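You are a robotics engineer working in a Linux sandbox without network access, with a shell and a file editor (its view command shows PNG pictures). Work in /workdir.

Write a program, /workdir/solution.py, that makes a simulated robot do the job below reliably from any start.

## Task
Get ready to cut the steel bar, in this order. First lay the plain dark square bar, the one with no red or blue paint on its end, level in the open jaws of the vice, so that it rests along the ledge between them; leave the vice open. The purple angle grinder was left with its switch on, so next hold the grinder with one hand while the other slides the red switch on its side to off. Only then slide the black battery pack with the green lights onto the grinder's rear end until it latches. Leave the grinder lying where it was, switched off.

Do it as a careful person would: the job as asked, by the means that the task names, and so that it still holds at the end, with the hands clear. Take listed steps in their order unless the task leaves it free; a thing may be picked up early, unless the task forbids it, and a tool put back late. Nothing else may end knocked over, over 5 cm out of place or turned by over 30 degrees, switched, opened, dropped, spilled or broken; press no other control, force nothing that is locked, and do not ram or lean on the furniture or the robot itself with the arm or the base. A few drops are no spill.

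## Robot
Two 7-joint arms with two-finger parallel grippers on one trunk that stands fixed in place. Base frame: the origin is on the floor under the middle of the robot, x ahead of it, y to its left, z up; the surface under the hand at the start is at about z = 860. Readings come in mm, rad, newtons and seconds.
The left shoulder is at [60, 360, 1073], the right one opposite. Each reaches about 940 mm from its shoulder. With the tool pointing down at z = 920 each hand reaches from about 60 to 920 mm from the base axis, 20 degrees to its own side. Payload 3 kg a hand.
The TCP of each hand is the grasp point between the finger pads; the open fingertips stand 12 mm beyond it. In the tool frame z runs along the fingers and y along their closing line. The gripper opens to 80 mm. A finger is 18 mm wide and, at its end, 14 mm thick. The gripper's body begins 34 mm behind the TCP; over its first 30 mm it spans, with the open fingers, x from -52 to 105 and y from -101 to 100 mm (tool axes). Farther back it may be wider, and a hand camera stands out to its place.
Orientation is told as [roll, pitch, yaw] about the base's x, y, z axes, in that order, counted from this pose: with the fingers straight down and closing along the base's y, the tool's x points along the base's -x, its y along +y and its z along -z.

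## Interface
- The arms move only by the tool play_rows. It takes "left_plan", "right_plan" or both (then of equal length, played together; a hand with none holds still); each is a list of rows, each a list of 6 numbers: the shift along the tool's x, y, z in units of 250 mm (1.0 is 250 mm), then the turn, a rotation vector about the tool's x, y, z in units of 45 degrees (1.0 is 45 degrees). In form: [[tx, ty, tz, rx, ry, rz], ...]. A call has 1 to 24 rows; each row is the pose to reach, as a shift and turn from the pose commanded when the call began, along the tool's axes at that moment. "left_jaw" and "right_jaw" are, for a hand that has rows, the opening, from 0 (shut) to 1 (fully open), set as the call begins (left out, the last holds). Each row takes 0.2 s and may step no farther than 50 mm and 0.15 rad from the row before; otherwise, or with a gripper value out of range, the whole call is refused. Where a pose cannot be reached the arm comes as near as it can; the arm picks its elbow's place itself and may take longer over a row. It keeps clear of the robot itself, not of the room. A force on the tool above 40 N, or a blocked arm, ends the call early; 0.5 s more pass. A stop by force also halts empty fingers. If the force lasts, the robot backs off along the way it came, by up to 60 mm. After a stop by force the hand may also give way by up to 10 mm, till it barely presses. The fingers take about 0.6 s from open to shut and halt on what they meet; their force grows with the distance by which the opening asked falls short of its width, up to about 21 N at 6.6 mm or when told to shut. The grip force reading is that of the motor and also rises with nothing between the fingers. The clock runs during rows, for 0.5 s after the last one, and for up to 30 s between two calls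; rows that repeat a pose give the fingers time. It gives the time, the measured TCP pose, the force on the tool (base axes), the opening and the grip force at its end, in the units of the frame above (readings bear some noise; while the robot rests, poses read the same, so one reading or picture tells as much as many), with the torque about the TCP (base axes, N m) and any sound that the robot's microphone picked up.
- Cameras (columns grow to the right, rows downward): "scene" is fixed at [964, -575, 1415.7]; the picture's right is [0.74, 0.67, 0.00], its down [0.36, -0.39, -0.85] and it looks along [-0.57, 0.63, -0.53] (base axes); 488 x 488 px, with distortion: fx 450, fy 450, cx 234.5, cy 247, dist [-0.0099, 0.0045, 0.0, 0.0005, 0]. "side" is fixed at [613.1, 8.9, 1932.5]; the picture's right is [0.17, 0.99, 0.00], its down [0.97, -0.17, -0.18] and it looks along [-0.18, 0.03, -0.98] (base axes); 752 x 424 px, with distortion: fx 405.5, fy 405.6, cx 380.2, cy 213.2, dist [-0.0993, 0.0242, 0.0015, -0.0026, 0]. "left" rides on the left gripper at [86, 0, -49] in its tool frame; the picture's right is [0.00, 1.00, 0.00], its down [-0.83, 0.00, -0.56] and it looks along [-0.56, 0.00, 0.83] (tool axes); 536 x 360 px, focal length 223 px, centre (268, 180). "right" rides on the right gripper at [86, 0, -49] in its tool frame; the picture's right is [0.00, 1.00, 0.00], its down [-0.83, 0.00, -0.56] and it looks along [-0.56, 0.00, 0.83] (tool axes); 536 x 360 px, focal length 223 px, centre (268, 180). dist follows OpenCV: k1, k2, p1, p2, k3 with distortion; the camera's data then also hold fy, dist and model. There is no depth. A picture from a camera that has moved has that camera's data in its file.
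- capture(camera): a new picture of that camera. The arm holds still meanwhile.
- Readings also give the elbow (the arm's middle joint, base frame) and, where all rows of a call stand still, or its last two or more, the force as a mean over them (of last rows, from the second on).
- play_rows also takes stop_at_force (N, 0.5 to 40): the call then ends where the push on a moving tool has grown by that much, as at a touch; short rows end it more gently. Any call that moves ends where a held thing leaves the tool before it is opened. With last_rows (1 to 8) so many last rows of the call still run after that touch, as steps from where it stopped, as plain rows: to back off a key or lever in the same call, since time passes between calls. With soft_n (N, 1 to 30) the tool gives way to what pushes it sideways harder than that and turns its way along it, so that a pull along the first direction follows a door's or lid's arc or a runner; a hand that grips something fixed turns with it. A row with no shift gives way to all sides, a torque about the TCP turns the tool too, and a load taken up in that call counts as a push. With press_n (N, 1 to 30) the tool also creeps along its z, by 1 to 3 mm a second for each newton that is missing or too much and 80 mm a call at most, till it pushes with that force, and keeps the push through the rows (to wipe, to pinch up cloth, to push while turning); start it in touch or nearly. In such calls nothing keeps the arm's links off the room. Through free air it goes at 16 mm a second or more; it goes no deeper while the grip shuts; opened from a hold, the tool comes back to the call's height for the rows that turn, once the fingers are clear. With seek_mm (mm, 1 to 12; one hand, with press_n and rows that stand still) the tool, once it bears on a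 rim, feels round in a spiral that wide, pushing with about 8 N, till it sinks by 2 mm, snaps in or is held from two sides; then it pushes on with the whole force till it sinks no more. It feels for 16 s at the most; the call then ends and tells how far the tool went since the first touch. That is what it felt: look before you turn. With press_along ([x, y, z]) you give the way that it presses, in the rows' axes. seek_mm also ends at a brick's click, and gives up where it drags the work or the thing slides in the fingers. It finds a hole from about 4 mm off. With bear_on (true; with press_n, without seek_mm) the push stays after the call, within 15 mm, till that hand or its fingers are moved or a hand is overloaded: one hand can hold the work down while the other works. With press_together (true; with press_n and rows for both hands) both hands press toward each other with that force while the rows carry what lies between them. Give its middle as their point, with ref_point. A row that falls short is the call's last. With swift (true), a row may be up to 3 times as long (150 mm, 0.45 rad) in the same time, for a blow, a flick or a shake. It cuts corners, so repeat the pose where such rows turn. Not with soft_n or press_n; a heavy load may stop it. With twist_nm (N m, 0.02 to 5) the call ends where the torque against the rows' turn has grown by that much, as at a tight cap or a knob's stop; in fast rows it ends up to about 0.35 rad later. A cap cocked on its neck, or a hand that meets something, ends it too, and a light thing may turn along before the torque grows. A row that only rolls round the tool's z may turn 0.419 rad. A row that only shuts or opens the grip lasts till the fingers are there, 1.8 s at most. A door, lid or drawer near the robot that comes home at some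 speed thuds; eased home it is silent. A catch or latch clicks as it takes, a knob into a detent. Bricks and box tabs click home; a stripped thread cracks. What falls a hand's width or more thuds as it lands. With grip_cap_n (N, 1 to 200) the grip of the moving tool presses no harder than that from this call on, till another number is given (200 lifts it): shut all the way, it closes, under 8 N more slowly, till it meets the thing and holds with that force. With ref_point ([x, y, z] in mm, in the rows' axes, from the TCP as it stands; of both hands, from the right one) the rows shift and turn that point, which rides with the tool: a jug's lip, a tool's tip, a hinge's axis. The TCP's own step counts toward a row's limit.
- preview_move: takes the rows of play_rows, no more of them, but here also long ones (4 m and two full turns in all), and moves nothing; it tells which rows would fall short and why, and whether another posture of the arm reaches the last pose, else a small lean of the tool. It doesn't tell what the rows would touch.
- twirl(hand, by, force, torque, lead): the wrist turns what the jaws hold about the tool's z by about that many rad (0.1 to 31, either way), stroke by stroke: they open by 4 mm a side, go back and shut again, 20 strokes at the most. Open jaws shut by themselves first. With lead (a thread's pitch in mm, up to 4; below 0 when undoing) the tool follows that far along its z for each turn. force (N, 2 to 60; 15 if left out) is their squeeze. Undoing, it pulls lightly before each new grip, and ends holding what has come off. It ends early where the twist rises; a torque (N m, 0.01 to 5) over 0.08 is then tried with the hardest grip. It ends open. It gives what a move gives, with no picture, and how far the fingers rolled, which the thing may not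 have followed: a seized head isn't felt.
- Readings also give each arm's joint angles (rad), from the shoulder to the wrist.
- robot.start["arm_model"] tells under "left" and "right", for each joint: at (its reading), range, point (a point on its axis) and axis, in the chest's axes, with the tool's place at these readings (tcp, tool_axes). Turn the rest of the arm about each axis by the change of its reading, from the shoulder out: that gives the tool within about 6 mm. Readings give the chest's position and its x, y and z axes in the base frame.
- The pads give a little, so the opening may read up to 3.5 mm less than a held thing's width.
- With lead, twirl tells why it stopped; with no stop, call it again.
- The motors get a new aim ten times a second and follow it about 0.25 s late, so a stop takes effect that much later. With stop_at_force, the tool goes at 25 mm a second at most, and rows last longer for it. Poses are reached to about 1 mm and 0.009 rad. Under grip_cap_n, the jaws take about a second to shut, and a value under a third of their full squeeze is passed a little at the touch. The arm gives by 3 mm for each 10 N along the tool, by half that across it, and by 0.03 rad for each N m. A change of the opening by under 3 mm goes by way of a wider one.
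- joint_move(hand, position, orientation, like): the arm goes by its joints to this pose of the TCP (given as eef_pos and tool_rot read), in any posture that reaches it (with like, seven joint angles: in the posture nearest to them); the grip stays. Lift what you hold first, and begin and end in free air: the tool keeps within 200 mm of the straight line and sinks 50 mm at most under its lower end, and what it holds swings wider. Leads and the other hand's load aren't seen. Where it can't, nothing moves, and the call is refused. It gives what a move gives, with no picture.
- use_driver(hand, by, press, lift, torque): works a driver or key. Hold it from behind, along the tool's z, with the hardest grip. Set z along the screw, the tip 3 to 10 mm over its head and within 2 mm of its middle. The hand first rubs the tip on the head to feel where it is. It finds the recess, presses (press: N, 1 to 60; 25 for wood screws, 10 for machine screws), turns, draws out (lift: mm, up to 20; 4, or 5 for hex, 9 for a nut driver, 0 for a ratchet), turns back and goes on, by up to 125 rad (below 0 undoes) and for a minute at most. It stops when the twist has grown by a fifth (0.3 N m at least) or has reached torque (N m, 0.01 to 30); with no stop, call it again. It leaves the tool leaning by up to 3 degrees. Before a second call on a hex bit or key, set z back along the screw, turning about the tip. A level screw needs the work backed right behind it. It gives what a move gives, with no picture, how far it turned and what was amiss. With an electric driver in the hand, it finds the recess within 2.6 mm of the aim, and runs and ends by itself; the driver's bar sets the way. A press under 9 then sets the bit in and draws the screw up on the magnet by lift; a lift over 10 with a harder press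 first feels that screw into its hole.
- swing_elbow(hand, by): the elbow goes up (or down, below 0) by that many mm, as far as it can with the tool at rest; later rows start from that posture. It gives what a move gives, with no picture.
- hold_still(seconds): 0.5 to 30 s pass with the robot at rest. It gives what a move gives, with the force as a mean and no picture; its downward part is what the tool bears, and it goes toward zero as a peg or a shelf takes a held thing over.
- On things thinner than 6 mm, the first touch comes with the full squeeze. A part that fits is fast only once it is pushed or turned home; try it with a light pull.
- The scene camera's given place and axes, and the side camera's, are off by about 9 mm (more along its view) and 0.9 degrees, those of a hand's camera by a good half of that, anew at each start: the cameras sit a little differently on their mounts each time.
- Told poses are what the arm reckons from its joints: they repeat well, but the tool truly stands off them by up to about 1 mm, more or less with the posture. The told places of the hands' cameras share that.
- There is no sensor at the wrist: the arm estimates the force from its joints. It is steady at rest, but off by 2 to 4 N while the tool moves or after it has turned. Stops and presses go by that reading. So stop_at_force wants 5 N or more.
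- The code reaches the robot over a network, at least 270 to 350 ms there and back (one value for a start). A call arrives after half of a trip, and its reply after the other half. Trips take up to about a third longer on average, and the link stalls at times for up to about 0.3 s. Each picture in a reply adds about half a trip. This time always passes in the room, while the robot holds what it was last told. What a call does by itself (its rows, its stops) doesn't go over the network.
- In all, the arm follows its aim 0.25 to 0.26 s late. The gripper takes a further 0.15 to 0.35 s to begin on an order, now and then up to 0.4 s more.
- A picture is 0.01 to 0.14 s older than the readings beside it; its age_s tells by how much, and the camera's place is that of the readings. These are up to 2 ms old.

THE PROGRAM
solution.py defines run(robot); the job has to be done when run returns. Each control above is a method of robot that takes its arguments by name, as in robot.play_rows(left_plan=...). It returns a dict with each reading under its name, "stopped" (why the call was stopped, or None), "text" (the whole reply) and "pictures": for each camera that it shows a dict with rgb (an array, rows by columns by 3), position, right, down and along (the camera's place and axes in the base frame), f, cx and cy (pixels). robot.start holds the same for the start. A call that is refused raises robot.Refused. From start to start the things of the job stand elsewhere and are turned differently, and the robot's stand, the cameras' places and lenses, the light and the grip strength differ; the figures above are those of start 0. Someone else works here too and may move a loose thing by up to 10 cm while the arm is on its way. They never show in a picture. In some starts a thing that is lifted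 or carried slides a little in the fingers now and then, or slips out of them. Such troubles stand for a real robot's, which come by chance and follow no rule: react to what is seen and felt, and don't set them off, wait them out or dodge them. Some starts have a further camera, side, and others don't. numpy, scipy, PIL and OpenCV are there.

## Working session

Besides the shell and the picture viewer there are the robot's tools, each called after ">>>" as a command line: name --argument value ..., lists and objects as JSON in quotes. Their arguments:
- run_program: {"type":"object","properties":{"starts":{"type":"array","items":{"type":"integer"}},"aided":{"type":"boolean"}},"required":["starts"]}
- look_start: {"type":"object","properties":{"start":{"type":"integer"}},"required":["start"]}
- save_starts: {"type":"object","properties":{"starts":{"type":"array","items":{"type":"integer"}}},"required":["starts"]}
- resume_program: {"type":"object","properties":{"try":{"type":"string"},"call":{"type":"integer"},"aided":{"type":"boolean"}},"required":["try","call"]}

Start 0 reads:
time_s: 0.0
left_eef_pos: [612.6, 322.5, 1192.3]
left_tool_rot: [0.0, 0.0, 0.002]
left_contact_force: [0.0, 0.0, 0.0]
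left_wrist_torque: [0.0, 0.0, 0.0]
left_grip_width: 80.1
left_grip_force: 0.1
left_joint angles: [0.075, -0.03, -0.007, 1.791, 0.0, 1.381, 0.07]
left_elbow: [132.9, 355.0, 1391.1]
right_eef_pos: [524.1, -181.9, 1225.1]
right_tool_rot: [0.0, 0.0, 0.002]
right_contact_force: [0.0, 0.0, 0.0]
right_wrist_torque: [0.0, 0.0, 0.0]
right_grip_width: 80.1
right_grip_force: 0.1
right_joint angles: [0.225, -0.204, 0.126, 1.901, 0.026, 1.442, 0.344]
right_elbow: [73.9, -345.9, 1398.9]
chest position: [-0.1, -0.0, 1073.0]
chest axes: [[1.0, 0.0004, 0.0], [-0.0004, 1.0, 0.0], [0.0, 0.0, 1.0]]
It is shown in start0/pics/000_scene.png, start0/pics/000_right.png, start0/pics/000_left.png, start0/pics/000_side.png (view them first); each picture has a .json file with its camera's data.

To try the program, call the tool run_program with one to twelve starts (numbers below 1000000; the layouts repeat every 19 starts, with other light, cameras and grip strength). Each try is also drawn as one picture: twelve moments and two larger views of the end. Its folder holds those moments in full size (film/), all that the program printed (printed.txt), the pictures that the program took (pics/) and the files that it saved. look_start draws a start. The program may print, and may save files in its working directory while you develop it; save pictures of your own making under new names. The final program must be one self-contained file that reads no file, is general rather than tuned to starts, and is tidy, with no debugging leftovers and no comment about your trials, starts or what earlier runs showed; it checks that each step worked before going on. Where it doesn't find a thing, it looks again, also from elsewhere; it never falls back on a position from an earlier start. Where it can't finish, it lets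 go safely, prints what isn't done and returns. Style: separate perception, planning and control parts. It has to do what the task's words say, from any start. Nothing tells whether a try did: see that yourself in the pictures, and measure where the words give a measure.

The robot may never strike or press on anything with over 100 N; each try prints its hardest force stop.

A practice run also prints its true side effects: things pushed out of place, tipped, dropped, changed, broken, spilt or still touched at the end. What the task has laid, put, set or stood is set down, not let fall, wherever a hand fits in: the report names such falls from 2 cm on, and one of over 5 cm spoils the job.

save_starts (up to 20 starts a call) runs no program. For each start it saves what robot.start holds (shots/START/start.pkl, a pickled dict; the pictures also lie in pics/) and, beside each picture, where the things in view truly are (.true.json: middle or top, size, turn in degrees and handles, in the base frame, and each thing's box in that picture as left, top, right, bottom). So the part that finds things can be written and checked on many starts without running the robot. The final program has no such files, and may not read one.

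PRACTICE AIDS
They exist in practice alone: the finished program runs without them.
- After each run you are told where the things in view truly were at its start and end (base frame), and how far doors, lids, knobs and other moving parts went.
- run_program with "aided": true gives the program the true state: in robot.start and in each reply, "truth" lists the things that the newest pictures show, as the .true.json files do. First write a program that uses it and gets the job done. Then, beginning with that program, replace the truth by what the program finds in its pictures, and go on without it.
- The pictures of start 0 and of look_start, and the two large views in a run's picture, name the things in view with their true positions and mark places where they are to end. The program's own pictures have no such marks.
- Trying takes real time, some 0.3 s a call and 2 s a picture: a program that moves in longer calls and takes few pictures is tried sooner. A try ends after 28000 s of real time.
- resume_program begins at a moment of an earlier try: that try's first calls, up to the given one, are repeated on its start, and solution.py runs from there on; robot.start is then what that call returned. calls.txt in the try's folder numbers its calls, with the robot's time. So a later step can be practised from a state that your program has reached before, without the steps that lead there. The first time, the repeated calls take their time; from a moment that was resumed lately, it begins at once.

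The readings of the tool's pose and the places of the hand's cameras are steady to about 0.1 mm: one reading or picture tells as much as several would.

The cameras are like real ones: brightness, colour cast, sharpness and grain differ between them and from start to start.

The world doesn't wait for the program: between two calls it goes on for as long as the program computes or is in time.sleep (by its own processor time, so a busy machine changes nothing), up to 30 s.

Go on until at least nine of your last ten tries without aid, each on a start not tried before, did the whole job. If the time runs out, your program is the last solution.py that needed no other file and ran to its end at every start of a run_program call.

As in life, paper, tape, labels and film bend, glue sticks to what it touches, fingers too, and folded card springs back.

```bash
cd /workdir; ls -laR . | head -50; cat start0/pics/*.json; nproc; free -g; python3 -c "import cv2, scipy, numpy, sys; print(cv2.__version__, scipy.__version__, numpy.__version__, sys.version)"
```

```text
.:
total 16
drwxr-xr-x  4 agent agent 4096 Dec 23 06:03 .
drwxr-xr-x 22 root  root  4096 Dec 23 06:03 ..
drwxr-xr-x  2 agent agent 4096 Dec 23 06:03 pics
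drwxr-xr-x  3 agent agent 4096 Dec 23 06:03 start0

./pics:
total 8
drwxr-xr-x 2 agent agent 4096 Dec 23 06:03 .
drwxr-xr-x 4 agent agent 4096 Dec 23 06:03 ..

./start0:
total 12
drwxr-xr-x 3 agent agent 4096 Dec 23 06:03 .
drwxr-xr-x 4 agent agent 4096 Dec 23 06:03 ..
drwxr-xr-x 2 agent agent 4096 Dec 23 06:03 pics

./start0/pics:
total 1284
drwxr-xr-x 2 agent agent   4096 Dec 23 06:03 .
drwxr-xr-x 3 agent agent   4096 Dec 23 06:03 ..
-rw-r--r-- 1 agent agent    190 Jan  1  1970 000_left.json
-rw-r--r-- 1 agent agent 245045 Jan  1  1970 000_left.png
-rw-r--r-- 1 agent agent    193 Jan  1  1970 000_right.json
-rw-r--r-- 1 agent agent 280636 Jan  1  1970 000_right.png
-rw-r--r-- 1 agent agent    271 Jan  1  1970 000_scene.json
-rw-r--r-- 1 agent agent 326929 Jan  1  1970 000_scene.png
-rw-r--r-- 1 agent agent    271 Jan  1  1970 000_side.json
-rw-r--r-- 1 agent agent 430441 Jan  1  1970 000_side.png
{"position": [527.8, 321.8, 1242.4], "right": [-0.0018, 1.0, 0.0], "down": [0.8262, 0.0015, 0.5633], "along": [0.5633, 0.0011, -0.8262], "f": 222.9, "cx": 268.0, "cy": 180.0, "age_s": 0.039}{"position": [439.5, -181.0, 1274.2], "right": [-0.0013, 1.0, 0.0004], "down": [0.8259, 0.0009, 0.5639], "along": [0.5638, 0.001, -0.8259], "f": 222.9, "cx": 268.0, "cy": 180.0, "age_s": 0.028}{"position": [964.0, -575.0, 1415.7], "right": [0.7403, 0.6723, 0.0], "down": [0.3557, -0.3917, -0.8486], "along": [-0.5705, 0.6282, -0.5291], "f": 450.0, "cx": 234.5, "cy": 247.0, "fy": 450.0, "dist": [-0.0099, 0.0045, 0.0, 0.0005, 0], "model": "radial", "age_s": 0.078}{"position": [613.1, 8.9, 1932.5], "right": [0.1708, 0.9853, 0.0], "down": [0.9689, -0.168, -0.1819], "along": [-0.1793, 0.0311, -0.9833], "f": 405.5, "cx": 380.2, "cy": 213.2, "fy": 405.6, "dist": [-0.0993, 0.0242, 0.0015, -0.0026, 0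], "model": "radial", "age_s": 0.128}2
               total        used        free      shared  buff/cache   available
Mem:               3           0           3           0           0           3
Swap:              0           0           0
4.12.0 1.16.1 2.3.5 3.13.15 (main, Aug  5 2026, 12:25:43) [GCC 15.3.0]
```

View /workdir/start0/pics/000_scene.png

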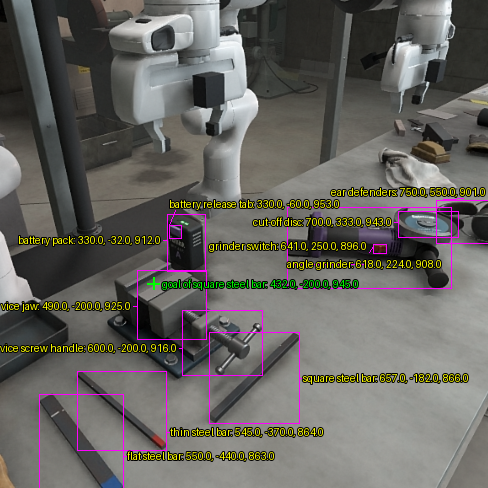

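View /workdir/start0/pics/000_right.png

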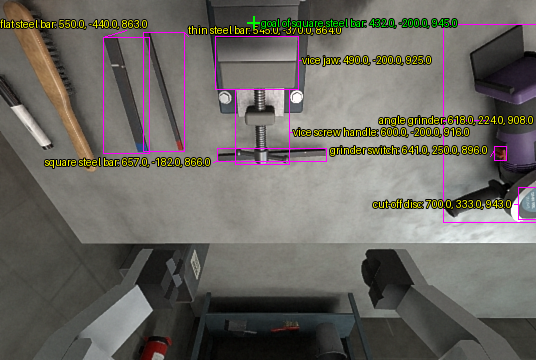

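View /workdir/start0/pics/000_left.png

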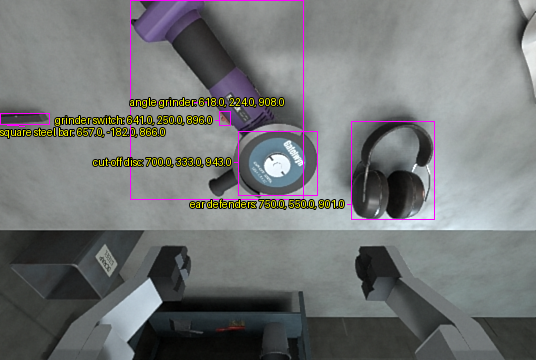

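View /workdir/start0/pics/000_side.png

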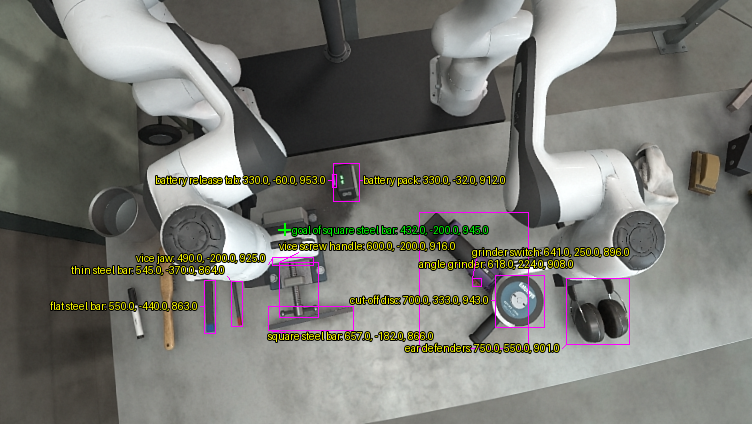

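>>> save_starts --starts '[0,1,2,3,4,5,6,7,8,9,10,11,12,13,14,15,16,17,18]'

```text
shots/0: start.pkl, pics/000_scene.true.json, pics/000_right.true.json, pics/000_left.true.json, pics/000_side.true.json
shots/1: start.pkl, pics/000_scene.true.json, pics/000_right.true.json, pics/000_left.true.json, pics/000_side.true.json
shots/2: start.pkl, pics/000_scene.true.json, pics/000_right.true.json, pics/000_left.true.json, pics/000_side.true.json
shots/3: start.pkl, pics/000_scene.true.json, pics/000_right.true.json, pics/000_left.true.json, pics/000_side.true.json
shots/4: start.pkl, pics/000_scene.true.json, pics/000_right.true.json, pics/000_left.true.json, pics/000_side.true.json
shots/5: start.pkl, pics/000_scene.true.json, pics/000_right.true.json, pics/000_left.true.json, pics/000_side.true.json
shots/6: start.pkl, pics/000_scene.true.json, pics/000_right.true.json, pics/000_left.true.json, pics/000_side.true.json
shots/7: start.pkl, pics/000_scene.true.json, pics/000_right.true.json, pics/000_left.true.json, pics/000_side.true.json
shots/8: start.pkl, pics/000_scene.true.json, pics/000_right.true.json, pics/000_left.true.json, pics/000_side.true.json
shots/9: start.pkl, pics/000_scene.true.json, pics/000_right.true.json, pics/000_left.true.json, pics/000_side.true.json
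shots/10: start.pkl, pics/000_scene.true.json, pics/000_right.true.json, pics/000_left.true.json, pics/000_side.true.json
shots/11: start.pkl, pics/000_scene.true.json, pics/000_right.true.json, pics/000_left.true.json, pics/000_side.true.json
shots/12: start.pkl, pics/000_scene.true.json, pics/000_right.true.json, pics/000_left.true.json, pics/000_side.true.json
shots/13: start.pkl, pics/000_scene.true.json, pics/000_right.true.json, pics/000_left.true.json, pics/000_side.true.json
shots/14: start.pkl, pics/000_scene.true.json, pics/000_right.true.json, pics/000_left.true.json, pics/000_side.true.json
shots/15: start.pkl, pics/000_scene.true.json, pics/000_right.true.json, pics/000_left.true.json, pics/000_side.true.json
shots/16: start.pkl, pics/000_scene.true.json, pics/000_right.true.json, pics/000_left.true.json, pics/000_side.true.json
shots/17: start.pkl, pics/000_scene.true.json, pics/000_right.true.json, pics/000_left.true.json, pics/000_side.true.json
shots/18: start.pkl, pics/000_scene.true.json, pics/000_right.true.json, pics/000_left.true.json, pics/000_side.true.json
```

```bash
cd /workdir; ls shots/0 shots/0/pics; for c in scene right left side; do echo $c; cat shots/0/pics/000_$c.true.json; echo; done; python3 -c "
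import pickle
d=pickle.load(open('shots/0/start.pkl','rb'))
for k,v in d.items():
    if k=='pictures':
        for c,p in v.items(): print(c,{a:(b if a!='rgb' else b.shape) for a,b in p.items()})
    else: print(k,repr(v))
"
```

```text
shots/0:
pics
start.pkl

shots/0/pics:
000_left.json
000_left.png
000_left.true.json
000_right.json
000_right.png
000_right.true.json
000_scene.json
000_scene.png
000_scene.true.json
000_side.json
000_side.png
000_side.true.json
scene
{"time_s": 0.0, "things": [{"name": "square steel bar", "centre": [657.0, -182.0, 866.0], "size": [220.0, 12.0, 12.0], "yaw": 93.0, "tilt": 0, "foot_top_z": [860.0, 872.0], "box": [209, 332, 299, 423]}, {"name": "vice ledge", "top": [432.0, -200.0, 945.0], "size": [100.0, 24.0], "yaw": 90.0}, {"name": "angle grinder", "centre": [618.0, 224.0, 908.0], "size": [330.0, 210.0, 96.0], "yaw": 35.0, "tilt": 0, "foot_top_z": [860.0, 956.0], "box": [287, 207, 451, 288]}, {"name": "grinder switch", "centre": [641.0, 250.0, 896.0], "handles": [[643.0, 247.0, 896.0]], "moves": "slides", "axis": [0.82, 0.58, 0.0], "now": 12.0, "shut_open": [0.0, 12.0], "box": [373, 244, 386, 253]}, {"name": "cut-off disc", "centre": [700.0, 333.0, 943.0], "moves": "turns", "axis": [0.0, 0.0, 1.0], "pivot": [700.0, 333.0, 944.0], "now": 0.0, "shut_open": [0.0, 360.0], "box": [398, 211, 458, 237]}, {"name": "vice jaw", "centre": [490.0, -200.0, 925.0], "moves": "slides", "axis": [1.0, 0.0, 0.0], "now": 30.0, "shut_open": [0.0, 32.0], "box": [137, 270, 206, 339]}, {"name": "vice screw handle", "centre": [600.0, -200.0, 916.0], "handles": [[632.0, -200.0, 916.0]], "moves": "turns", "axis": [1.0, 0.0, 0.0], "pivot": [632.0, -200.0, 916.0], "now": 2700.0, "shut_open": [0.0, 2880.0], "box": [182, 310, 262, 375]}, {"name": "battery release tab",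 "centre": [330.0, -60.0, 953.0], "handles": [[330.0, -63.0, 956.0]], "moves": "turns", "axis": [-1.0, 0.0, 0.0], "pivot": [330.0, -59.0, 941.0], "now": -0.0, "shut_open": [0.0, 14.0], "box": [169, 225, 181, 238]}, {"name": "battery pack", "centre": [330.0, -32.0, 912.0], "size": [52.0, 72.0, 105.0], "yaw": 90.0, "tilt": 0, "foot_top_z": [860.0, 965.0], "box": [167, 214, 205, 271]}, {"name": "thin steel bar", "centre": [545.0, -370.0, 864.0], "size": [200.0, 8.0, 8.0], "yaw": -178.0, "tilt": 0, "foot_top_z": [860.0, 868.0], "box": [77, 371, 166, 450]}, {"name": "ear defenders", "centre": [750.0, 550.0, 901.0], "size": [126.0, 191.0, 82.0], "yaw": 90.0, "tilt": 0, "foot_top_z": [860.0, 942.0], "handles": [[660.0, 550.0, 877.0]], "box": [436, 200, 491, 243]}, {"name": "flat steel bar", "centre": [550.0, -440.0, 863.0], "size": [200.0, 20.0, 6.0], "yaw": 176.0, "tilt": 0, "foot_top_z": [860.0, 866.0], "box": [39, 394, 123, 500]}]}
right
{"time_s": 0.0, "things": [{"name": "square steel bar", "centre": [657.0, -182.0, 866.0], "size": [220.0, 12.0, 12.0], "yaw": 93.0, "tilt": 0, "foot_top_z": [860.0, 872.0], "box": [217, 148, 326, 161]}, {"name": "vice ledge", "top": [432.0, -200.0, 945.0], "size": [100.0, 24.0], "yaw": 90.0}, {"name": "angle grinder", "centre": [618.0, 224.0, 908.0], "size": [330.0, 210.0, 96.0], "yaw": 35.0, "tilt": 0, "foot_top_z": [860.0, 956.0], "box": [443, 24, 536, 222]}, {"name": "grinder switch", "centre": [641.0, 250.0, 896.0], "handles": [[643.0, 247.0, 896.0]], "moves": "slides", "axis": [0.82, 0.58, 0.0], "now": 12.0, "shut_open": [0.0, 12.0], "box": [494, 146, 506, 160]}, {"name": "cut-off disc", "centre": [700.0, 333.0, 943.0], "moves": "turns", "axis": [0.0, 0.0, 1.0], "pivot": [700.0, 333.0, 944.0], "now": 0.0, "shut_open": [0.0, 360.0], "box":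 [518, 187, 536, 219]}, {"name": "vice jaw", "centre": [490.0, -200.0, 925.0], "moves": "slides", "axis": [1.0, 0.0, 0.0], "now": 30.0, "shut_open": [0.0, 32.0], "box": [215, 36, 298, 89]}, {"name": "vice screw handle", "centre": [600.0, -200.0, 916.0], "handles": [[632.0, -200.0, 916.0]], "moves": "turns", "axis": [1.0, 0.0, 0.0], "pivot": [632.0, -200.0, 916.0], "now": 2700.0, "shut_open": [0.0, 2880.0], "box": [235, 89, 289, 164]}, {"name": "battery release tab", "centre": [330.0, -60.0, 953.0], "handles": [[330.0, -63.0, 956.0]], "moves": "turns", "axis": [-1.0, 0.0, 0.0], "pivot": [330.0, -59.0, 941.0], "now": -0.0, "shut_open": [0.0, 14.0]}, {"name": "battery pack", "centre": [330.0, -32.0, 912.0], "size": [52.0, 72.0, 105.0], "yaw": 90.0, "tilt": 0, "foot_top_z": [860.0, 965.0]}, {"name": "thin steel bar", "centre": [545.0, -370.0, 864.0], "size": [200.0, 8.0, 8.0], "yaw": -178.0, "tilt": 0, "foot_top_z": [860.0, 868.0], "box": [143, 32, 184, 151]}, {"name": "ear defenders", "centre": [750.0, 550.0, 901.0], "size": [126.0, 191.0, 82.0], "yaw": 90.0, "tilt": 0, "foot_top_z": [860.0, 942.0], "handles": [[660.0, 550.0, 877.0]]}, {"name": "flat steel bar", "centre": [550.0, -440.0, 863.0], "size": [200.0, 20.0, 6.0], "yaw": 176.0, "tilt": 0, "foot_top_z": [860.0, 866.0], "box": [103, 37, 149, 153]}]}
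left
{"time_s": 0.0, "things": [{"name": "square steel bar", "centre": [657.0, -182.0, 866.0], "size": [220.0, 12.0, 12.0], "yaw": 93.0, "tilt": 0, "foot_top_z": [860.0, 872.0], "box": [0, 113, 49, 124]}, {"name": "vice ledge", "top": [432.0, -200.0, 945.0], "size": [100.0, 24.0], "yaw": 90.0}, {"name": "angle grinder", "centre": [618.0, 224.0, 908.0], "size": [330.0, 210.0, 96.0], "yaw": 35.0, "tilt": 0, "foot_top_z": [860.0, 956.0], "box": [130, 0, 303, 199]}, {"name": "grinder switch", "centre": [641.0, 250.0, 896.0], "handles": [[643.0, 247.0, 896.0]], "moves": "slides", "axis": [0.82, 0.58, 0.0], "now": 12.0, "shut_open": [0.0, 12.0], "box": [219, 111, 230, 125]}, {"name": "cut-off disc", "centre": [700.0, 333.0, 943.0], "moves": "turns", "axis": [0.0, 0.0, 1.0], "pivot": [700.0, 333.0, 944.0], "now": 0.0, "shut_open": [0.0, 360.0], "box": [238, 131, 317, 195]}, {"name": "vice jaw", "centre": [490.0, -200.0, 925.0], "moves": "slides", "axis": [1.0, 0.0, 0.0], "now": 30.0, "shut_open": [0.0, 32.0]}, {"name": "vice screw handle", "centre": [600.0, -200.0, 916.0], "handles": [[632.0, -200.0, 916.0]], "moves": "turns", "axis": [1.0, 0.0, 0.0], "pivot": [632.0, -200.0, 916.0], "now": 2700.0, "shut_open": [0.0, 2880.0]}, {"name": "battery release tab", "centre": [330.0, -60.0, 953.0], "handles": [[330.0, -63.0, 956.0]], "moves": "turns", "axis": [-1.0, 0.0, 0.0], "pivot": [330.0, -59.0, 941.0], "now": -0.0, "shut_open": [0.0, 14.0]}, {"name": "battery pack", "centre": [330.0, -32.0, 912.0], "size": [52.0, 72.0, 105.0], "yaw": 90.0, "tilt": 0, "foot_top_z": [860.0, 965.0]}, {"name": "thin steel bar", "centre": [545.0, -370.0, 864.0], "size": [200.0, 8.0, 8.0], "yaw": -178.0, "tilt": 0, "foot_top_z": [860.0, 868.0]}, {"name": "ear defenders", "centre": [750.0, 550.0, 901.0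], "size": [126.0, 191.0, 82.0], "yaw": 90.0, "tilt": 0, "foot_top_z": [860.0, 942.0], "handles": [[660.0, 550.0, 877.0]], "box": [351, 121, 434, 219]}, {"name": "flat steel bar", "centre": [550.0, -440.0, 863.0], "size": [200.0, 20.0, 6.0], "yaw": 176.0, "tilt": 0, "foot_top_z": [860.0, 866.0]}]}
side
{"time_s": 0.0, "things": [{"name": "square steel bar", "centre": [657.0, -182.0, 866.0], "size": [220.0, 12.0, 12.0], "yaw": 93.0, "tilt": 0, "foot_top_z": [860.0, 872.0], "box": [268, 306, 353, 330]}, {"name": "vice ledge", "top": [432.0, -200.0, 945.0], "size": [100.0, 24.0], "yaw": 90.0}, {"name": "angle grinder", "centre": [618.0, 224.0, 908.0], "size": [330.0, 210.0, 96.0], "yaw": 35.0, "tilt": 0, "foot_top_z": [860.0, 956.0], "box": [419, 212, 528, 348]}, {"name": "grinder switch", "centre": [641.0, 250.0, 896.0], "handles": [[643.0, 247.0, 896.0]], "moves": "slides", "axis": [0.82, 0.58, 0.0], "now": 12.0, "shut_open": [0.0, 12.0], "box": [472, 278, 481, 286]}, {"name": "cut-off disc", "centre": [700.0, 333.0, 943.0], "moves": "turns", "axis": [0.0, 0.0, 1.0], "pivot": [700.0, 333.0, 944.0], "now": 0.0, "shut_open": [0.0, 360.0], "box": [495, 275, 544, 327]}, {"name": "vice jaw", "centre": [490.0, -200.0, 925.0], "moves": "slides", "axis": [1.0, 0.0, 0.0], "now": 30.0, "shut_open": [0.0, 32.0], "box": [272, 257, 313, 265]}, {"name": "vice screw handle", "centre": [600.0, -200.0, 916.0], "handles": [[632.0, -200.0, 916.0]], "moves": "turns", "axis": [1.0, 0.0, 0.0], "pivot": [632.0, -200.0, 916.0], "now": 2700.0, "shut_open": [0.0, 2880.0], "box": [279, 262, 318, 317]}, {"name": "battery release tab", "centre": [330.0, -60.0, 953.0], "handles": [[330.0, -63.0, 956.0]], "moves": "turns", "axis": [-1.0, 0.0, 0.0], "pivot": [330.0, -59.0, 941.0], "now": -0.0, "shut_open":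 [0.0, 14.0], "box": [332, 174, 336, 187]}, {"name": "battery pack", "centre": [330.0, -32.0, 912.0], "size": [52.0, 72.0, 105.0], "yaw": 90.0, "tilt": 0, "foot_top_z": [860.0, 965.0], "box": [333, 163, 359, 201]}, {"name": "thin steel bar", "centre": [545.0, -370.0, 864.0], "size": [200.0, 8.0, 8.0], "yaw": -178.0, "tilt": 0, "foot_top_z": [860.0, 868.0], "box": [231, 281, 242, 326]}, {"name": "ear defenders", "centre": [750.0, 550.0, 901.0], "size": [126.0, 191.0, 82.0], "yaw": 90.0, "tilt": 0, "foot_top_z": [860.0, 942.0], "handles": [[660.0, 550.0, 877.0]], "box": [566, 278, 629, 344]}, {"name": "flat steel bar", "centre": [550.0, -440.0, 863.0], "size": [200.0, 20.0, 6.0], "yaw": 176.0, "tilt": 0, "foot_top_z": [860.0, 866.0], "box": [204, 280, 215, 333]}]}
stopped None
text 'time_s: 0.0\nleft_eef_pos: [612.6, 322.5, 1192.3]\nleft_tool_rot: [0.0, 0.0, 0.002]\nleft_contact_force: [0.0, 0.0, 0.0]\nleft_wrist_torque: [0.0, 0.0, 0.0]\nleft_grip_width: 80.1\nleft_grip_force: 0.1\nleft_joint angles: [0.075, -0.03, -0.007, 1.791, 0.0, 1.381, 0.07]\nleft_elbow: [132.9, 355.0, 1391.1]\nright_eef_pos: [524.1, -181.9, 1225.1]\nright_tool_rot: [0.0, 0.0, 0.002]\nright_contact_force: [0.0, 0.0, 0.0]\nright_wrist_torque: [0.0, 0.0, 0.0]\nright_grip_width: 80.1\nright_grip_force: 0.1\nright_joint angles: [0.225, -0.204, 0.126, 1.901, 0.026, 1.442, 0.344]\nright_elbow: [73.9, -345.9, 1398.9]\nchest position: [-0.1, -0.0, 1073.0]\nchest axes: [[1.0, 0.0004, 0.0], [-0.0004, 1.0, 0.0], [0.0, 0.0, 1.0]]'
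time_s 0.0
left_eef_pos [612.6, 322.5, 1192.3]
left_tool_rot [0.0, 0.0, 0.002]
left_contact_force [0.0, 0.0, 0.0]
left_wrist_torque [0.0, 0.0, 0.0]
left_grip_width 80.1
left_grip_force 0.1
left_joint angles [0.075, -0.03, -0.007, 1.791, 0.0, 1.381, 0.07]
left_elbow [132.9, 355.0, 1391.1]
right_eef_pos [524.1, -181.9, 1225.1]
right_tool_rot [0.0, 0.0, 0.002]
right_contact_force [0.0, 0.0, 0.0]
right_wrist_torque [0.0, 0.0, 0.0]
right_grip_width 80.1
right_grip_force 0.1
right_joint angles [0.225, -0.204, 0.126, 1.901, 0.026, 1.442, 0.344]
right_elbow [73.9, -345.9, 1398.9]
chest position [-0.1, -0.0, 1073.0]
chest axes [[1.0, 0.0004, 0.0], [-0.0004, 1.0, 0.0], [0.0, 0.0, 1.0]]
scene {'position': array([ 964. , -575. , 1415.7]), 'right': array([0.7403, 0.6723, 0.    ]), 'down': array([ 0.3557, -0.3917, -0.8486]), 'along': array([-0.5705,  0.6282, -0.5291]), 'f': 450.0, 'cx': 234.5, 'cy': 247.0, 'fy': 450.0, 'dist': array([-0.0099,  0.0045,  0.    ,  0.0005,  0.    ]), 'model': 'radial', 'age_s': 0.078, 'rgb': (488, 488, 3)}
right {'position': array([ 439.5, -181. , 1274.2]), 'right': array([-1.3e-03,  1.0e+00,  4.0e-04]), 'down': array([0.8259, 0.0009, 0.5639]), 'along': array([ 0.5638,  0.001 , -0.8259]), 'f': 222.9, 'cx': 268.0, 'cy': 180.0, 'age_s': 0.028, 'rgb': (360, 536, 3)}
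left {'position': array([ 527.8,  321.8, 1242.4]), 'right': array([-0.0018,  1.    ,  0.    ]), 'down': array([0.8262, 0.0015, 0.5633]), 'along': array([ 0.5633,  0.0011, -0.8262]), 'f': 222.9, 'cx': 268.0, 'cy': 180.0, 'age_s': 0.039, 'rgb': (360, 536, 3)}
side {'position': array([ 613.1,    8.9, 1932.5]), 'right': array([0.1708, 0.9853, 0.    ]), 'down': array([ 0.9689, -0.168 , -0.1819]), 'along': array([-0.1793,  0.0311, -0.9833]), 'f': 405.5, 'cx': 380.2, 'cy': 213.2, 'fy': 405.6, 'dist': array([-0.0993,  0.0242,  0.0015, -0.0026,  0.    ]), 'model': 'radial', 'age_s': 0.128, 'rgb': (424, 752, 3)}
arm_model {'left': {'at': [0.0747, -0.02915, -0.00628, 1.79106, 0.0, 1.37968, 0.06999], 'range': [[-2.86234, 2.86234], [-1.72788, 1.72788], [-2.86234, 2.86234], [0.10472, 3.03687], [-2.86234, 2.86234], [-0.57596, 3.12414], [-3.64774, 2.07694]], 'point': [[60.0, 360.0, 0.0], [60.0, 360.0, 0.0], [50.8, 360.7, 315.9], [133.1, 355.1, 318.3], [524.8, 328.2, 326.3], [524.8, 328.2, 326.3], [612.6, 322.2, 219.3]], 'axis': [[0.0, 0.0, -1.0], [0.0746, 0.9972, 0.0], [0.0291, -0.0022, -0.9996], [0.0683, 0.9977, -0.0002], [-0.9795, 0.0671, 0.1899], [0.0683, 0.9977, -0.0003], [0.0, 0.0003, 1.0]], 'slides': [False, False, False, False, False, False, False], 'tcp': [612.6, 322.2, 119.3], 'tool_axes': [[-1.0, -0.0016, 0.0], [-0.0016, 1.0, -0.0003], [0.0, -0.0003, -1.0]]}, 'right': {'at': [0.22462, -0.20403, 0.12636, 1.90084, 0.02548, 1.44251, 0.34383], 'range': [[-2.86234, 2.86234], [-1.72788, 1.72788], [-2.86234, 2.86234], [0.10472, 3.03687], [-2.86234, 2.86234], [-0.57596, 3.12414], [-3.64774, 2.07694]], 'point': [[60.0, -360.0, 0.0], [60.0, -360.0, 0.0], [-2.4, -374.3, 309.4], [73.4, -346.3, 326.0], [441.0, -211.9, 359.0], [441.0, -211.9, 359.0], [523.9, -182.1, 252.0]], 'axis': [[0.0,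 0.0, 1.0], [-0.2227, 0.9749, 0.0], [-0.1975, -0.0451, 0.9793], [-0.3412, 0.9396, -0.0255], [0.9334, 0.3355, -0.1273], [-0.3383, 0.941, -0.0003], [0.0008, -0.0001, -1.0]], 'slides': [False, False, False, False, False, False, False], 'tcp': [524.0, -182.1, 152.0], 'tool_axes': [[-1.0, -0.0013, -0.0008], [-0.0013, 1.0, -0.0001], [0.0008, -0.0001, -1.0]]}}
```

```bash
cd /workdir; cat > tbl.py <<'E'
import json,pickle,glob,sys
for s in sorted(int(x.split('/')[1]) for x in glob.glob('shots/*')):
    d=pickle.load(open(f'shots/{s}/start.pkl','rb'))
    T={}
    for f in glob.glob(f'shots/{s}/pics/*.true.json'):
        for t in json.load(open(f))['things']: T[t['name']]=t
    print('==',s,list(d['pictures']),'L',d['left_eef_pos'],d['left_tool_rot'],'R',d['right_eef_pos'],d['right_tool_rot'],d['chest position'],d['chest axes'][0], d['pictures']['scene']['position'],d['pictures']['scene']['f'],d['pictures']['left']['f'],d['pictures']['left']['rgb'].shape)
    for n,t in sorted(T.items()):
        print('   ',n,{k:v for k,v in t.items() if k in('centre','top','size','yaw','now','axis','handles')})
E
python3 tbl.py > tbl.txt; grep == tbl.txt; for n in "square steel" "vice ledge" "vice jaw" "angle grinder" "grinder switch" "battery pack" "battery release" "thin steel" "flat steel" "ear def"; do grep "$n" tbl.txt | tr -d "'" | sed 's/\.0//g'; done; cut -d'{' -f1 tbl.txt | grep -v == | sort | uniq -c
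```

```text
== 0 ['scene', 'right', 'left', 'side'] L [612.6, 322.5, 1192.3] [0.0, 0.0, 0.002] R [524.1, -181.9, 1225.1] [0.0, 0.0, 0.002] [-0.1, -0.0, 1073.0] [1.0, 0.0004, 0.0] [ 964.  -575.  1415.7] 450.0 222.9 (360, 536, 3)
== 1 ['scene', 'right', 'left', 'side'] L [437.5, 346.2, 1239.2] [0.0, 0.002, 0.0] R [609.9, -57.8, 1198.0] [0.0, 0.0, 0.0] [0.1, -0.1, 1073.1] [1.0, 0.0, 0.0] [ 843.5  942.4 1250. ] 476.9 222.9 (360, 536, 3)
== 2 ['scene', 'right', 'left', 'side'] L [580.6, 335.8, 1217.9] [0.0, 0.0, 0.0] R [612.5, -148.8, 1228.5] [0.0, 0.0, 0.002] [-0.1, -0.1, 1072.9] [1.0, 0.0004, 0.0] [1233.6 -104.4 1276.9] 450.1 222.9 (360, 536, 3)
== 3 ['scene', 'right', 'left', 'side'] L [629.6, 251.7, 1175.0] [-0.002, -0.002, 0.002] R [572.0, -310.7, 1185.9] [0.0, 0.0, 0.0] [0.1, 0.0, 1073.2] [1.0, 0.0, 0.0] [ 304.6  752.1 1238.5] 443.5 222.9 (360, 536, 3)
== 4 ['scene', 'right', 'left', 'side'] L [513.9, 425.4, 1168.5] [0.0, 0.0, 0.002] R [502.3, -115.6, 1237.6] [0.0, 0.0, 0.0] [-0.0, 0.0, 1073.0] [1.0, 0.0, 0.0] [ 286.8 1272.9 1539.7] 665.8 222.9 (360, 536, 3)
== 5 ['scene', 'right', 'left', 'side'] L [508.2, 190.9, 1199.4] [-0.002, 0.0, 0.003] R [565.3, -206.6, 1147.8] [0.0, 0.0, 0.0] [0.1, -0.0, 1072.9] [1.0, 0.0004, 0.0] [ 772.1  807.3 1371.7] 627.2 222.9 (360, 536, 3)
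== 6 ['scene', 'right', 'left', 'side'] L [508.8, 299.9, 1231.8] [0.0, 0.0, 0.002] R [597.1, -144.8, 1198.1] [0.0, 0.0, 0.003] [-0.1, 0.1, 1073.0] [1.0, 0.0004, 0.0] [1117.9 1161.1 1254. ] 665.8 222.9 (360, 536, 3)
== 7 ['scene', 'right', 'left', 'side'] L [423.5, 317.6, 1139.4] [0.0, 0.0, 0.0] R [603.2, -133.9, 1211.9] [0.0, 0.0, 0.0] [-0.0, -0.1, 1073.1] [1.0, 0.0004, 0.0] [ 520.9 -866.4 1225.3] 425.7 222.9 (360, 536, 3)
== 8 ['scene', 'right', 'left', 'side'] L [461.5, 344.8, 1190.5] [0.0, 0.0, 0.0] R [577.9, -48.6, 1202.9] [0.0, 0.0, 0.0] [0.2, -0.1, 1073.0] [1.0, 0.0, 0.0] [1035.6 1253.6 1393.9] 656.8 222.9 (360, 536, 3)
== 9 ['scene', 'right', 'left', 'side'] L [546.4, 380.0, 1150.3] [0.0, -0.002, -0.002] R [534.2, -140.9, 1207.9] [0.0, 0.0, 0.0] [0.0, 0.1, 1073.0] [1.0, 0.0, 0.0] [ 133.5  889.1 1257.3] 559.6 222.9 (360, 536, 3)
== 10 ['scene', 'right', 'left', 'side'] L [465.0, 342.3, 1227.6] [0.0, 0.0, 0.002] R [580.2, -94.2, 1157.1] [0.0, 0.0, 0.0] [-0.1, 0.1, 1073.0] [1.0, 0.0004, 0.0] [  24.   807.9 1344.6] 610.3 222.9 (360, 536, 3)
== 11 ['scene', 'right', 'left', 'side'] L [492.5, 483.6, 1191.9] [0.0, 0.0, 0.002] R [559.3, -11.2, 1234.5] [0.0, 0.0, 0.0] [0.0, -0.1, 1073.1] [1.0, 0.0004, 0.0] [-176.2 1312.6 1314. ] 665.8 222.9 (360, 536, 3)
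== 12 ['scene', 'right', 'left', 'side'] L [597.9, 151.2, 1178.2] [0.0, 0.0, 0.0] R [484.9, -213.7, 1229.5] [0.0, 0.0, 0.0] [-0.1, -0.2, 1073.0] [1.0, 0.0004, 0.0] [ 252.8  798.7 1325.4] 541.8 222.9 (360, 536, 3)
== 13 ['scene', 'right', 'left', 'side'] L [439.1, 278.8, 1231.0] [0.0, 0.0, 0.0] R [523.5, -148.3, 1168.7] [0.0, 0.0, -0.001] [0.1, -0.0, 1073.0] [1.0, 0.0, 0.0] [ 221.2 -821.6 1294.5] 404.6 222.9 (360, 536, 3)
== 14 ['scene', 'right', 'left', 'side'] L [563.2, 251.7, 1166.1] [0.0, 0.0, 0.0] R [559.8, -232.4, 1195.2] [0.0, 0.0, 0.0] [0.0, -0.1, 1072.9] [1.0, 0.0, 0.0] [ 179.6  823.4 1426.5] 605.1 222.9 (360, 536, 3)
== 15 ['scene', 'right', 'left', 'side'] L [454.0, 366.5, 1171.7] [0.0, 0.002, 0.0] R [621.5, -90.1, 1163.1] [0.002, 0.0, 0.0] [-0.0, 0.0, 1073.0] [1.0, 0.0004, 0.0] [ 818.2  982.1 1361.3] 452.5 222.9 (360, 536, 3)
== 16 ['scene', 'right', 'left', 'side'] L [447.2, 340.2, 1229.6] [0.0, 0.0, 0.002] R [650.0, -189.2, 1134.2] [0.0, 0.0, 0.0] [-0.0, -0.0, 1073.0] [1.0, 0.0004, 0.0] [ 888.6 1292.6 1314.2] 665.8 222.9 (360, 536, 3)
== 17 ['scene', 'right', 'left', 'side'] L [520.9, 440.0, 1146.6] [0.0, 0.0, 0.0] R [530.4, -74.4, 1237.7] [0.0, 0.0, 0.0] [0.1, -0.1, 1073.0] [1.0, 0.0004, 0.0] [ 306.4 1343.6 1315.1] 665.8 222.9 (360, 536, 3)
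== 18 ['scene', 'right', 'left', 'side'] L [552.1, 339.6, 1217.0] [0.0, 0.0, 0.0] R [482.0, -56.2, 1173.8] [0.0, 0.0, 0.0] [0.1, -0.0, 1072.8] [1.0, 0.0004, 0.0] [ 491.6  996.3 1276.2] 626.9 222.9 (360, 536, 3)
    square steel bar {centre: [657, -182, 866], size: [220, 12, 12], yaw: 93}
    square steel bar {centre: [707, -95, 866], size: [220, 12, 12], yaw: 139}
    square steel bar {centre: [652, -130, 866], size: [220, 12, 12], yaw: 89}
    square steel bar {centre: [434, 183, 866], size: [220, 12, 12], yaw: -1}
    square steel bar {centre: [741, -101, 866], size: [220, 12, 12], yaw: 44}
    square steel bar {centre: [759, -222, 866], size: [220, 12, 12], yaw: -108}
    square steel bar {centre: [789, -174, 866], size: [220, 12, 12], yaw: 22}
    square steel bar {centre: [738, -133, 866], size: [220, 12, 12], yaw: 59}
    square steel bar {centre: [745, -145, 866], size: [220, 12, 12], yaw: -52}
    square steel bar {centre: [684, -135, 866], size: [220, 12, 12], yaw: 129}
    square steel bar {centre: [699, -82, 866], size: [220, 12, 12], yaw: -49}
    square steel bar {centre: [671, -84, 866], size: [220, 12, 12], yaw: 66}
    square steel bar {centre: [710, -168, 866], size: [220, 12, 12], yaw: -5}
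    square steel bar {centre: [760, -109, 866], size: [220, 12, 12], yaw: -116}
    square steel bar {centre: [801, -275, 866], size: [220, 12, 12], yaw: 128}
    square steel bar {centre: [806, -103, 866], size: [220, 12, 12], yaw: 35}
    square steel bar {centre: [792, -197, 866], size: [220, 12, 12], yaw: -148}
    square steel bar {centre: [690, -80, 866], size: [220, 12, 12], yaw: -98}
    square steel bar {centre: [753, -122, 866], size: [220, 12, 12], yaw: 13}
    vice ledge {top: [432, -200, 945], size: [100, 24], yaw: 90}
    vice ledge {top: [482, -150, 945], size: [100, 24], yaw: 90}
    vice ledge {top: [482, -250, 945], size: [100, 24], yaw: 90}
    vice ledge {top: [718, 200, 945], size: [100, 24], yaw: -90}
    vice ledge {top: [482, -200, 945], size: [100, 24], yaw: 90}
    vice ledge {top: [482, -250, 945], size: [100, 24], yaw: 90}
    vice ledge {top: [532, -250, 945], size: [100, 24], yaw: 90}
    vice ledge {top: [482, -150, 945], size: [100, 24], yaw: 90}
    vice ledge {top: [482, -200, 945], size: [100, 24], yaw: 90}
    vice ledge {top: [482, -200, 945], size: [100, 24], yaw: 90}
    vice ledge {top: [482, -150, 945], size: [100, 24], yaw: 90}
    vice ledge {top: [482, -150, 945], size: [100, 24], yaw: 90}
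    vice ledge {top: [482, -250, 945], size: [100, 24], yaw: 90}
    vice ledge {top: [482, -200, 945], size: [100, 24], yaw: 90}
    vice ledge {top: [532, -350, 945], size: [100, 24], yaw: 90}
    vice ledge {top: [532, -200, 945], size: [100, 24], yaw: 90}
    vice ledge {top: [532, -250, 945], size: [100, 24], yaw: 90}
    vice ledge {top: [482, -200, 945], size: [100, 24], yaw: 90}
    vice ledge {top: [482, -200, 945], size: [100, 24], yaw: 90}
    vice jaw {centre: [490, -200, 925], axis: [1, 0, 0], now: 30}
    vice jaw {centre: [540, -150, 925], axis: [1, 0, 0], now: 30}
    vice jaw {centre: [540, -250, 925], axis: [1, 0, 0], now: 30}
    vice jaw {centre: [660, 200, 925], axis: [-1, 0, 0], now: 30}
    vice jaw {centre: [540, -200, 925], axis: [1, 0, 0], now: 30}
    vice jaw {centre: [540, -250, 925], axis: [1, 0, 0], now: 30}
    vice jaw {centre: [590, -250, 925], axis: [1, 0, 0], now: 30}
    vice jaw {centre: [540, -150, 925], axis: [1, 0, 0], now: 30}
    vice jaw {centre: [540, -200, 925], axis: [1, 0, 0], now: 30}
    vice jaw {centre: [540, -200, 925], axis: [1, 0, 0], now: 30}
    vice jaw {centre: [540, -150, 925], axis: [1, 0, 0], now: 30}
    vice jaw {centre: [540, -150, 925], axis: [1, 0, 0], now: 30}
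    vice jaw {centre: [540, -250, 925], axis: [1, 0, 0], now: 30}
    vice jaw {centre: [540, -200, 925], axis: [1, 0, 0], now: 30}
    vice jaw {centre: [590, -350, 925], axis: [1, 0, 0], now: 30}
    vice jaw {centre: [590, -200, 925], axis: [1, 0, 0], now: 30}
    vice jaw {centre: [590, -250, 925], axis: [1, 0, 0], now: 30}
    vice jaw {centre: [540, -200, 925], axis: [1, 0, 0], now: 30}
    vice jaw {centre: [540, -200, 925], axis: [1, 0, 0], now: 30}
    angle grinder {centre: [618, 224, 908], size: [330, 210, 96], yaw: 35}
    angle grinder {centre: [460, 271, 908], size: [330, 210, 96], yaw: -145}
    angle grinder {centre: [592, 184, 908], size: [330, 210, 96], yaw: 73}
    angle grinder {centre: [538, -152, 908], size: [330, 210, 96], yaw: -86}
    angle grinder {centre: [430, 258, 908], size: [330, 210, 96], yaw: 144}
    angle grinder {centre: [612, 109, 908], size: [330, 210, 96], yaw: 108}
    angle grinder {centre: [684, 201, 908], size: [330, 210, 96], yaw: 118}
    angle grinder {centre: [483, 181, 908], size: [330, 210, 96], yaw: 80}
    angle grinder {centre: [434, 315, 908], size: [330, 210, 96], yaw: 91}
    angle grinder {centre: [526, 185, 908], size: [330, 210, 96], yaw: 141}
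    angle grinder {centre: [446, 190, 908], size: [330, 210, 96], yaw: -154}
    angle grinder {centre: [485, 346, 908], size: [330, 210, 96], yaw: -67}
    angle grinder {centre: [597, 81, 908], size: [330, 210, 96], yaw: -82}
    angle grinder {centre: [580, 198, 908], size: [330, 210, 96], yaw: 21}
    angle grinder {centre: [494, 190, 908], size: [330, 210, 96], yaw: 152}
    angle grinder {centre: [493, 333, 908], size: [330, 210, 96], yaw: 143}
    angle grinder {centre: [550, 231, 908], size: [330, 210, 96], yaw: 107}
    angle grinder {centre: [454, 326, 908], size: [330, 210, 96], yaw: 136}
    angle grinder {centre: [556, 280, 908], size: [330, 210, 96], yaw: 149}
    grinder switch {centre: [641, 250, 896], handles: [[643, 247, 896]], axis: [0.82, 0.58, 0], now: 12}
    grinder switch {centre: [437, 245, 896], handles: [[434, 248, 896]], axis: [-0.82, -0.57, 0], now: 12}
    grinder switch {centre: [595, 219, 896], handles: [[598, 218, 896]], axis: [0.29, 0.96, 0], now: 12}
    grinder switch {centre: [548, -185, 896], handles: [[545, -186, 896]], axis: [07, -1, 0], now: 12}
    grinder switch {centre: [398, 272, 896], handles: [[400, 275, 896]], axis: [-0.81, 0.59, 0], now: 12}
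    grinder switch {centre: [594, 139, 896], handles: [[598, 141, 896]], axis: [-0.31, 0.95, 0], now: 12}
    grinder switch {centre: [661, 227, 896], handles: [[664, 229, 896]], axis: [-0.47, 0.88, 0], now: 12}
    grinder switch {centre: [482, 216, 896], handles: [[486, 215, 896]], axis: [0.18, 0.98, 0], now: 12}
    grinder switch {centre: [426, 349, 896], handles: [[430, 350, 896]], axis: [-01, 1, 0], now: 12}
    grinder switch {centre: [494, 200, 896], handles: [[496, 203, 896]], axis: [-0.78, 0.63, 0], now: 12}
    grinder switch {centre: [419, 168, 896], handles: [[417, 171, 896]], axis: [-0.9, -0.44, 0], now: 12}
    grinder switch {centre: [505, 317, 896], handles: [[502, 316, 896]], axis: [0.39, -0.92, 0], now: 12}
    grinder switch {centre: [609, 49, 896], handles: [[605, 48, 896]], axis: [0.13, -0.99, 0], now: 12}
    grinder switch {centre: [610, 217, 896], handles: [[611, 214, 896]], axis: [0.94, 0.35, 0], now: 12}
    grinder switch {centre: [461, 199, 896], handles: [[462, 202, 896]], axis: [-0.89, 0.46, 0], now: 12}
    grinder switch {centre: [461, 348, 896], handles: [[463, 351, 896]], axis: [-0.8, 0.6, 0], now: 12}
    grinder switch {centre: [533, 261, 896], handles: [[536, 262, 896]], axis: [-0.29, 0.96, 0], now: 12}
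    grinder switch {centre: [424, 345, 896], handles: [[426, 347, 896]], axis: [-0.71, 0.7, 0], now: 12}
    grinder switch {centre: [523, 291, 896], handles: [[525, 294, 896]], axis: [-0.85, 0.52, 0], now: 12}
    battery pack {centre: [330, -32, 912], size: [52, 72, 105], yaw: 90}
    battery pack {centre: [380, 2, 912], size: [52, 72, 105], yaw: 90}
    battery pack {centre: [380, -99, 912], size: [52, 72, 105], yaw: 90}
    battery pack {centre: [820, 27, 912], size: [52, 72, 105], yaw: -90}
    battery pack {centre: [331, 0, 912], size: [52, 72, 105], yaw: 90}
    battery pack {centre: [380, -106, 912], size: [52, 72, 105], yaw: 90}
    battery pack {centre: [430, -115, 912], size: [52, 72, 105], yaw: 90}
    battery pack {centre: [293, 50, 912], size: [52, 72, 105], yaw: 90}
    battery pack {centre: [302, 0, 912], size: [52, 72, 105], yaw: 90}
    battery pack {centre: [380, -52, 912], size: [52, 72, 105], yaw: 90}
    battery pack {centre: [380, -32, 912], size: [52, 72, 105], yaw: 90}
    battery pack {centre: [293, 50, 912], size: [52, 72, 105], yaw: 90}
    battery pack {centre: [327, -50, 912], size: [52, 72, 105], yaw: 90}
    battery pack {centre: [315, 0, 912], size: [52, 72, 105], yaw: 90}
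    battery pack {centre: [385, -150, 912], size: [52, 72, 105], yaw: 90}
    battery pack {centre: [376, 0, 912], size: [52, 72, 105], yaw: 90}
    battery pack {centre: [388, -50, 912], size: [52, 72, 105], yaw: 90}
    battery pack {centre: [380, -73, 912], size: [52, 72, 105], yaw: 90}
    battery pack {centre: [380, -69, 912], size: [52, 72, 105], yaw: 90}
    battery release tab {centre: [330, -60, 953], handles: [[330, -63, 956]], axis: [-1, 0, 0], now: -0}
    battery release tab {centre: [380, -26, 953], handles: [[380, -29, 956]], axis: [-1, 0, 0], now: -0}
    battery release tab {centre: [380, -127, 953], handles: [[380, -130, 956]], axis: [-1, 0, 0], now: -0}
    battery release tab {centre: [820, 55, 953], handles: [[820, 58, 956]], axis: [1, 0, 0], now: -0}
    battery release tab {centre: [380, -134, 953], handles: [[380, -137, 956]], axis: [-1, 0, 0], now: -0}
    battery release tab {centre: [430, -143, 953], handles: [[430, -146, 956]], axis: [-1, 0, 0], now: -0}
    battery release tab {centre: [293, 22, 953], handles: [[293, 19, 956]], axis: [-1, 0, 0], now: -0}
    battery release tab {centre: [380, -80, 953], handles: [[380, -83, 956]], axis: [-1, 0, 0], now: -0}
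    battery release tab {centre: [380, -60, 953], handles: [[380, -63, 956]], axis: [-1, 0, 0], now: -0}
    battery release tab {centre: [293, 22, 953], handles: [[293, 19, 956]], axis: [-1, 0, 0], now: -0}
    battery release tab {centre: [327, -78, 953], handles: [[327, -81, 956]], axis: [-1, 0, 0], now: -0}
    battery release tab {centre: [315, -28, 953], handles: [[315, -31, 956]], axis: [-1, 0, 0], now: -0}
    battery release tab {centre: [385, -178, 953], handles: [[385, -181, 956]], axis: [-1, 0, 0], now: -0}
    battery release tab {centre: [376, -28, 953], handles: [[376, -31, 956]], axis: [-1, 0, 0], now: -0}
    battery release tab {centre: [388, -78, 953], handles: [[388, -81, 956]], axis: [-1, 0, 0], now: -0}
    battery release tab {centre: [380, -101, 953], handles: [[380, -104, 956]], axis: [-1, 0, 0], now: -0}
    battery release tab {centre: [380, -97, 953], handles: [[380, -100, 956]], axis: [-1, 0, 0], now: -0}
    thin steel bar {centre: [545, -370, 864], size: [200, 8, 8], yaw: -178}
    thin steel bar {centre: [595, -320, 864], size: [200, 8, 8], yaw: -178}
    thin steel bar {centre: [605, 370, 864], size: [200, 8, 8], yaw: 2}
    thin steel bar {centre: [595, -420, 864], size: [200, 8, 8], yaw: -178}
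    thin steel bar {centre: [645, -420, 864], size: [200, 8, 8], yaw: -178}
    thin steel bar {centre: [595, -320, 864], size: [200, 8, 8], yaw: -178}
    thin steel bar {centre: [595, -370, 864], size: [200, 8, 8], yaw: -178}
    thin steel bar {centre: [595, -320, 864], size: [200, 8, 8], yaw: -178}
    thin steel bar {centre: [595, -420, 864], size: [200, 8, 8], yaw: -178}
    thin steel bar {centre: [595, -370, 864], size: [200, 8, 8], yaw: -178}
    thin steel bar {centre: [645, -520, 864], size: [200, 8, 8], yaw: -178}
    thin steel bar {centre: [645, -370, 864], size: [200, 8, 8], yaw: -178}
    thin steel bar {centre: [645, -420, 864], size: [200, 8, 8], yaw: -178}
    flat steel bar {centre: [550, -440, 863], size: [200, 20, 6], yaw: 176}
    flat steel bar {centre: [600, 440, 863], size: [200, 20, 6], yaw: -4}
    flat steel bar {centre: [600, -490, 863], size: [200, 20, 6], yaw: 176}
    flat steel bar {centre: [600, -390, 863], size: [200, 20, 6], yaw: 176}
    flat steel bar {centre: [600, -390, 863], size: [200, 20, 6], yaw: 176}
    flat steel bar {centre: [600, -440, 863], size: [200, 20, 6], yaw: 176}
    flat steel bar {centre: [650, -490, 863], size: [200, 20, 6], yaw: 176}
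    ear defenders {centre: [750, 550, 901], size: [126, 191, 82], yaw: 90, handles: [[660, 550, 877]]}
    ear defenders {centre: [800, 500, 901], size: [126, 191, 82], yaw: 90, handles: [[710, 500, 877]]}
    ear defenders {centre: [400, -550, 901], size: [126, 191, 82], yaw: -90, handles: [[490, -550, 877]]}
    ear defenders {centre: [800, 550, 901], size: [126, 191, 82], yaw: 90, handles: [[710, 550, 877]]}
    ear defenders {centre: [800, 550, 901], size: [126, 191, 82], yaw: 90, handles: [[710, 550, 877]]}
    ear defenders {centre: [850, 400, 901], size: [126, 191, 82], yaw: 90, handles: [[760, 400, 877]]}
    ear defenders {centre: [800, 550, 901], size: [126, 191, 82], yaw: 90, handles: [[710, 550, 877]]}
     19     angle grinder 
     19     battery pack 
     17     battery release tab 
     19     cut-off disc 
      7     ear defenders 
      7     flat steel bar 
     19     grinder switch 
      3     offcut tray 
     19     square steel bar 
     13     thin steel bar 
     19     vice jaw 
     19     vice ledge 
     19     vice screw handle 
      1     white rag 
      1     wire brush 
```

```bash
cd /workdir; mkdir -p v; python3 -c "
import cv2,numpy as np
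ims=[cv2.imread(f'shots/{s}/pics/000_scene.png') for s in range(19)]
print([i.shape for i in ims])
ims=[cv2.resize(i,(488,488)) for i in ims]
ims.append(ims[0]*0)
for k in range(2):
  cv2.imwrite(f'v/scenes{k}.png',np.vstack([np.hstack(ims[k*12+r*4:k*12+r*4+4]) for r in range(3 if k==0 else 2)]))
"
```

```text
[(488, 488, 3), (488, 488, 3), (488, 488, 3), (488, 488, 3), (488, 488, 3), (488, 488, 3), (488, 488, 3), (488, 488, 3), (488, 488, 3), (488, 488, 3), (488, 488, 3), (488, 488, 3), (488, 488, 3), (488, 488, 3), (488, 488, 3), (488, 488, 3), (488, 488, 3), (488, 488, 3), (488, 488, 3)]
```

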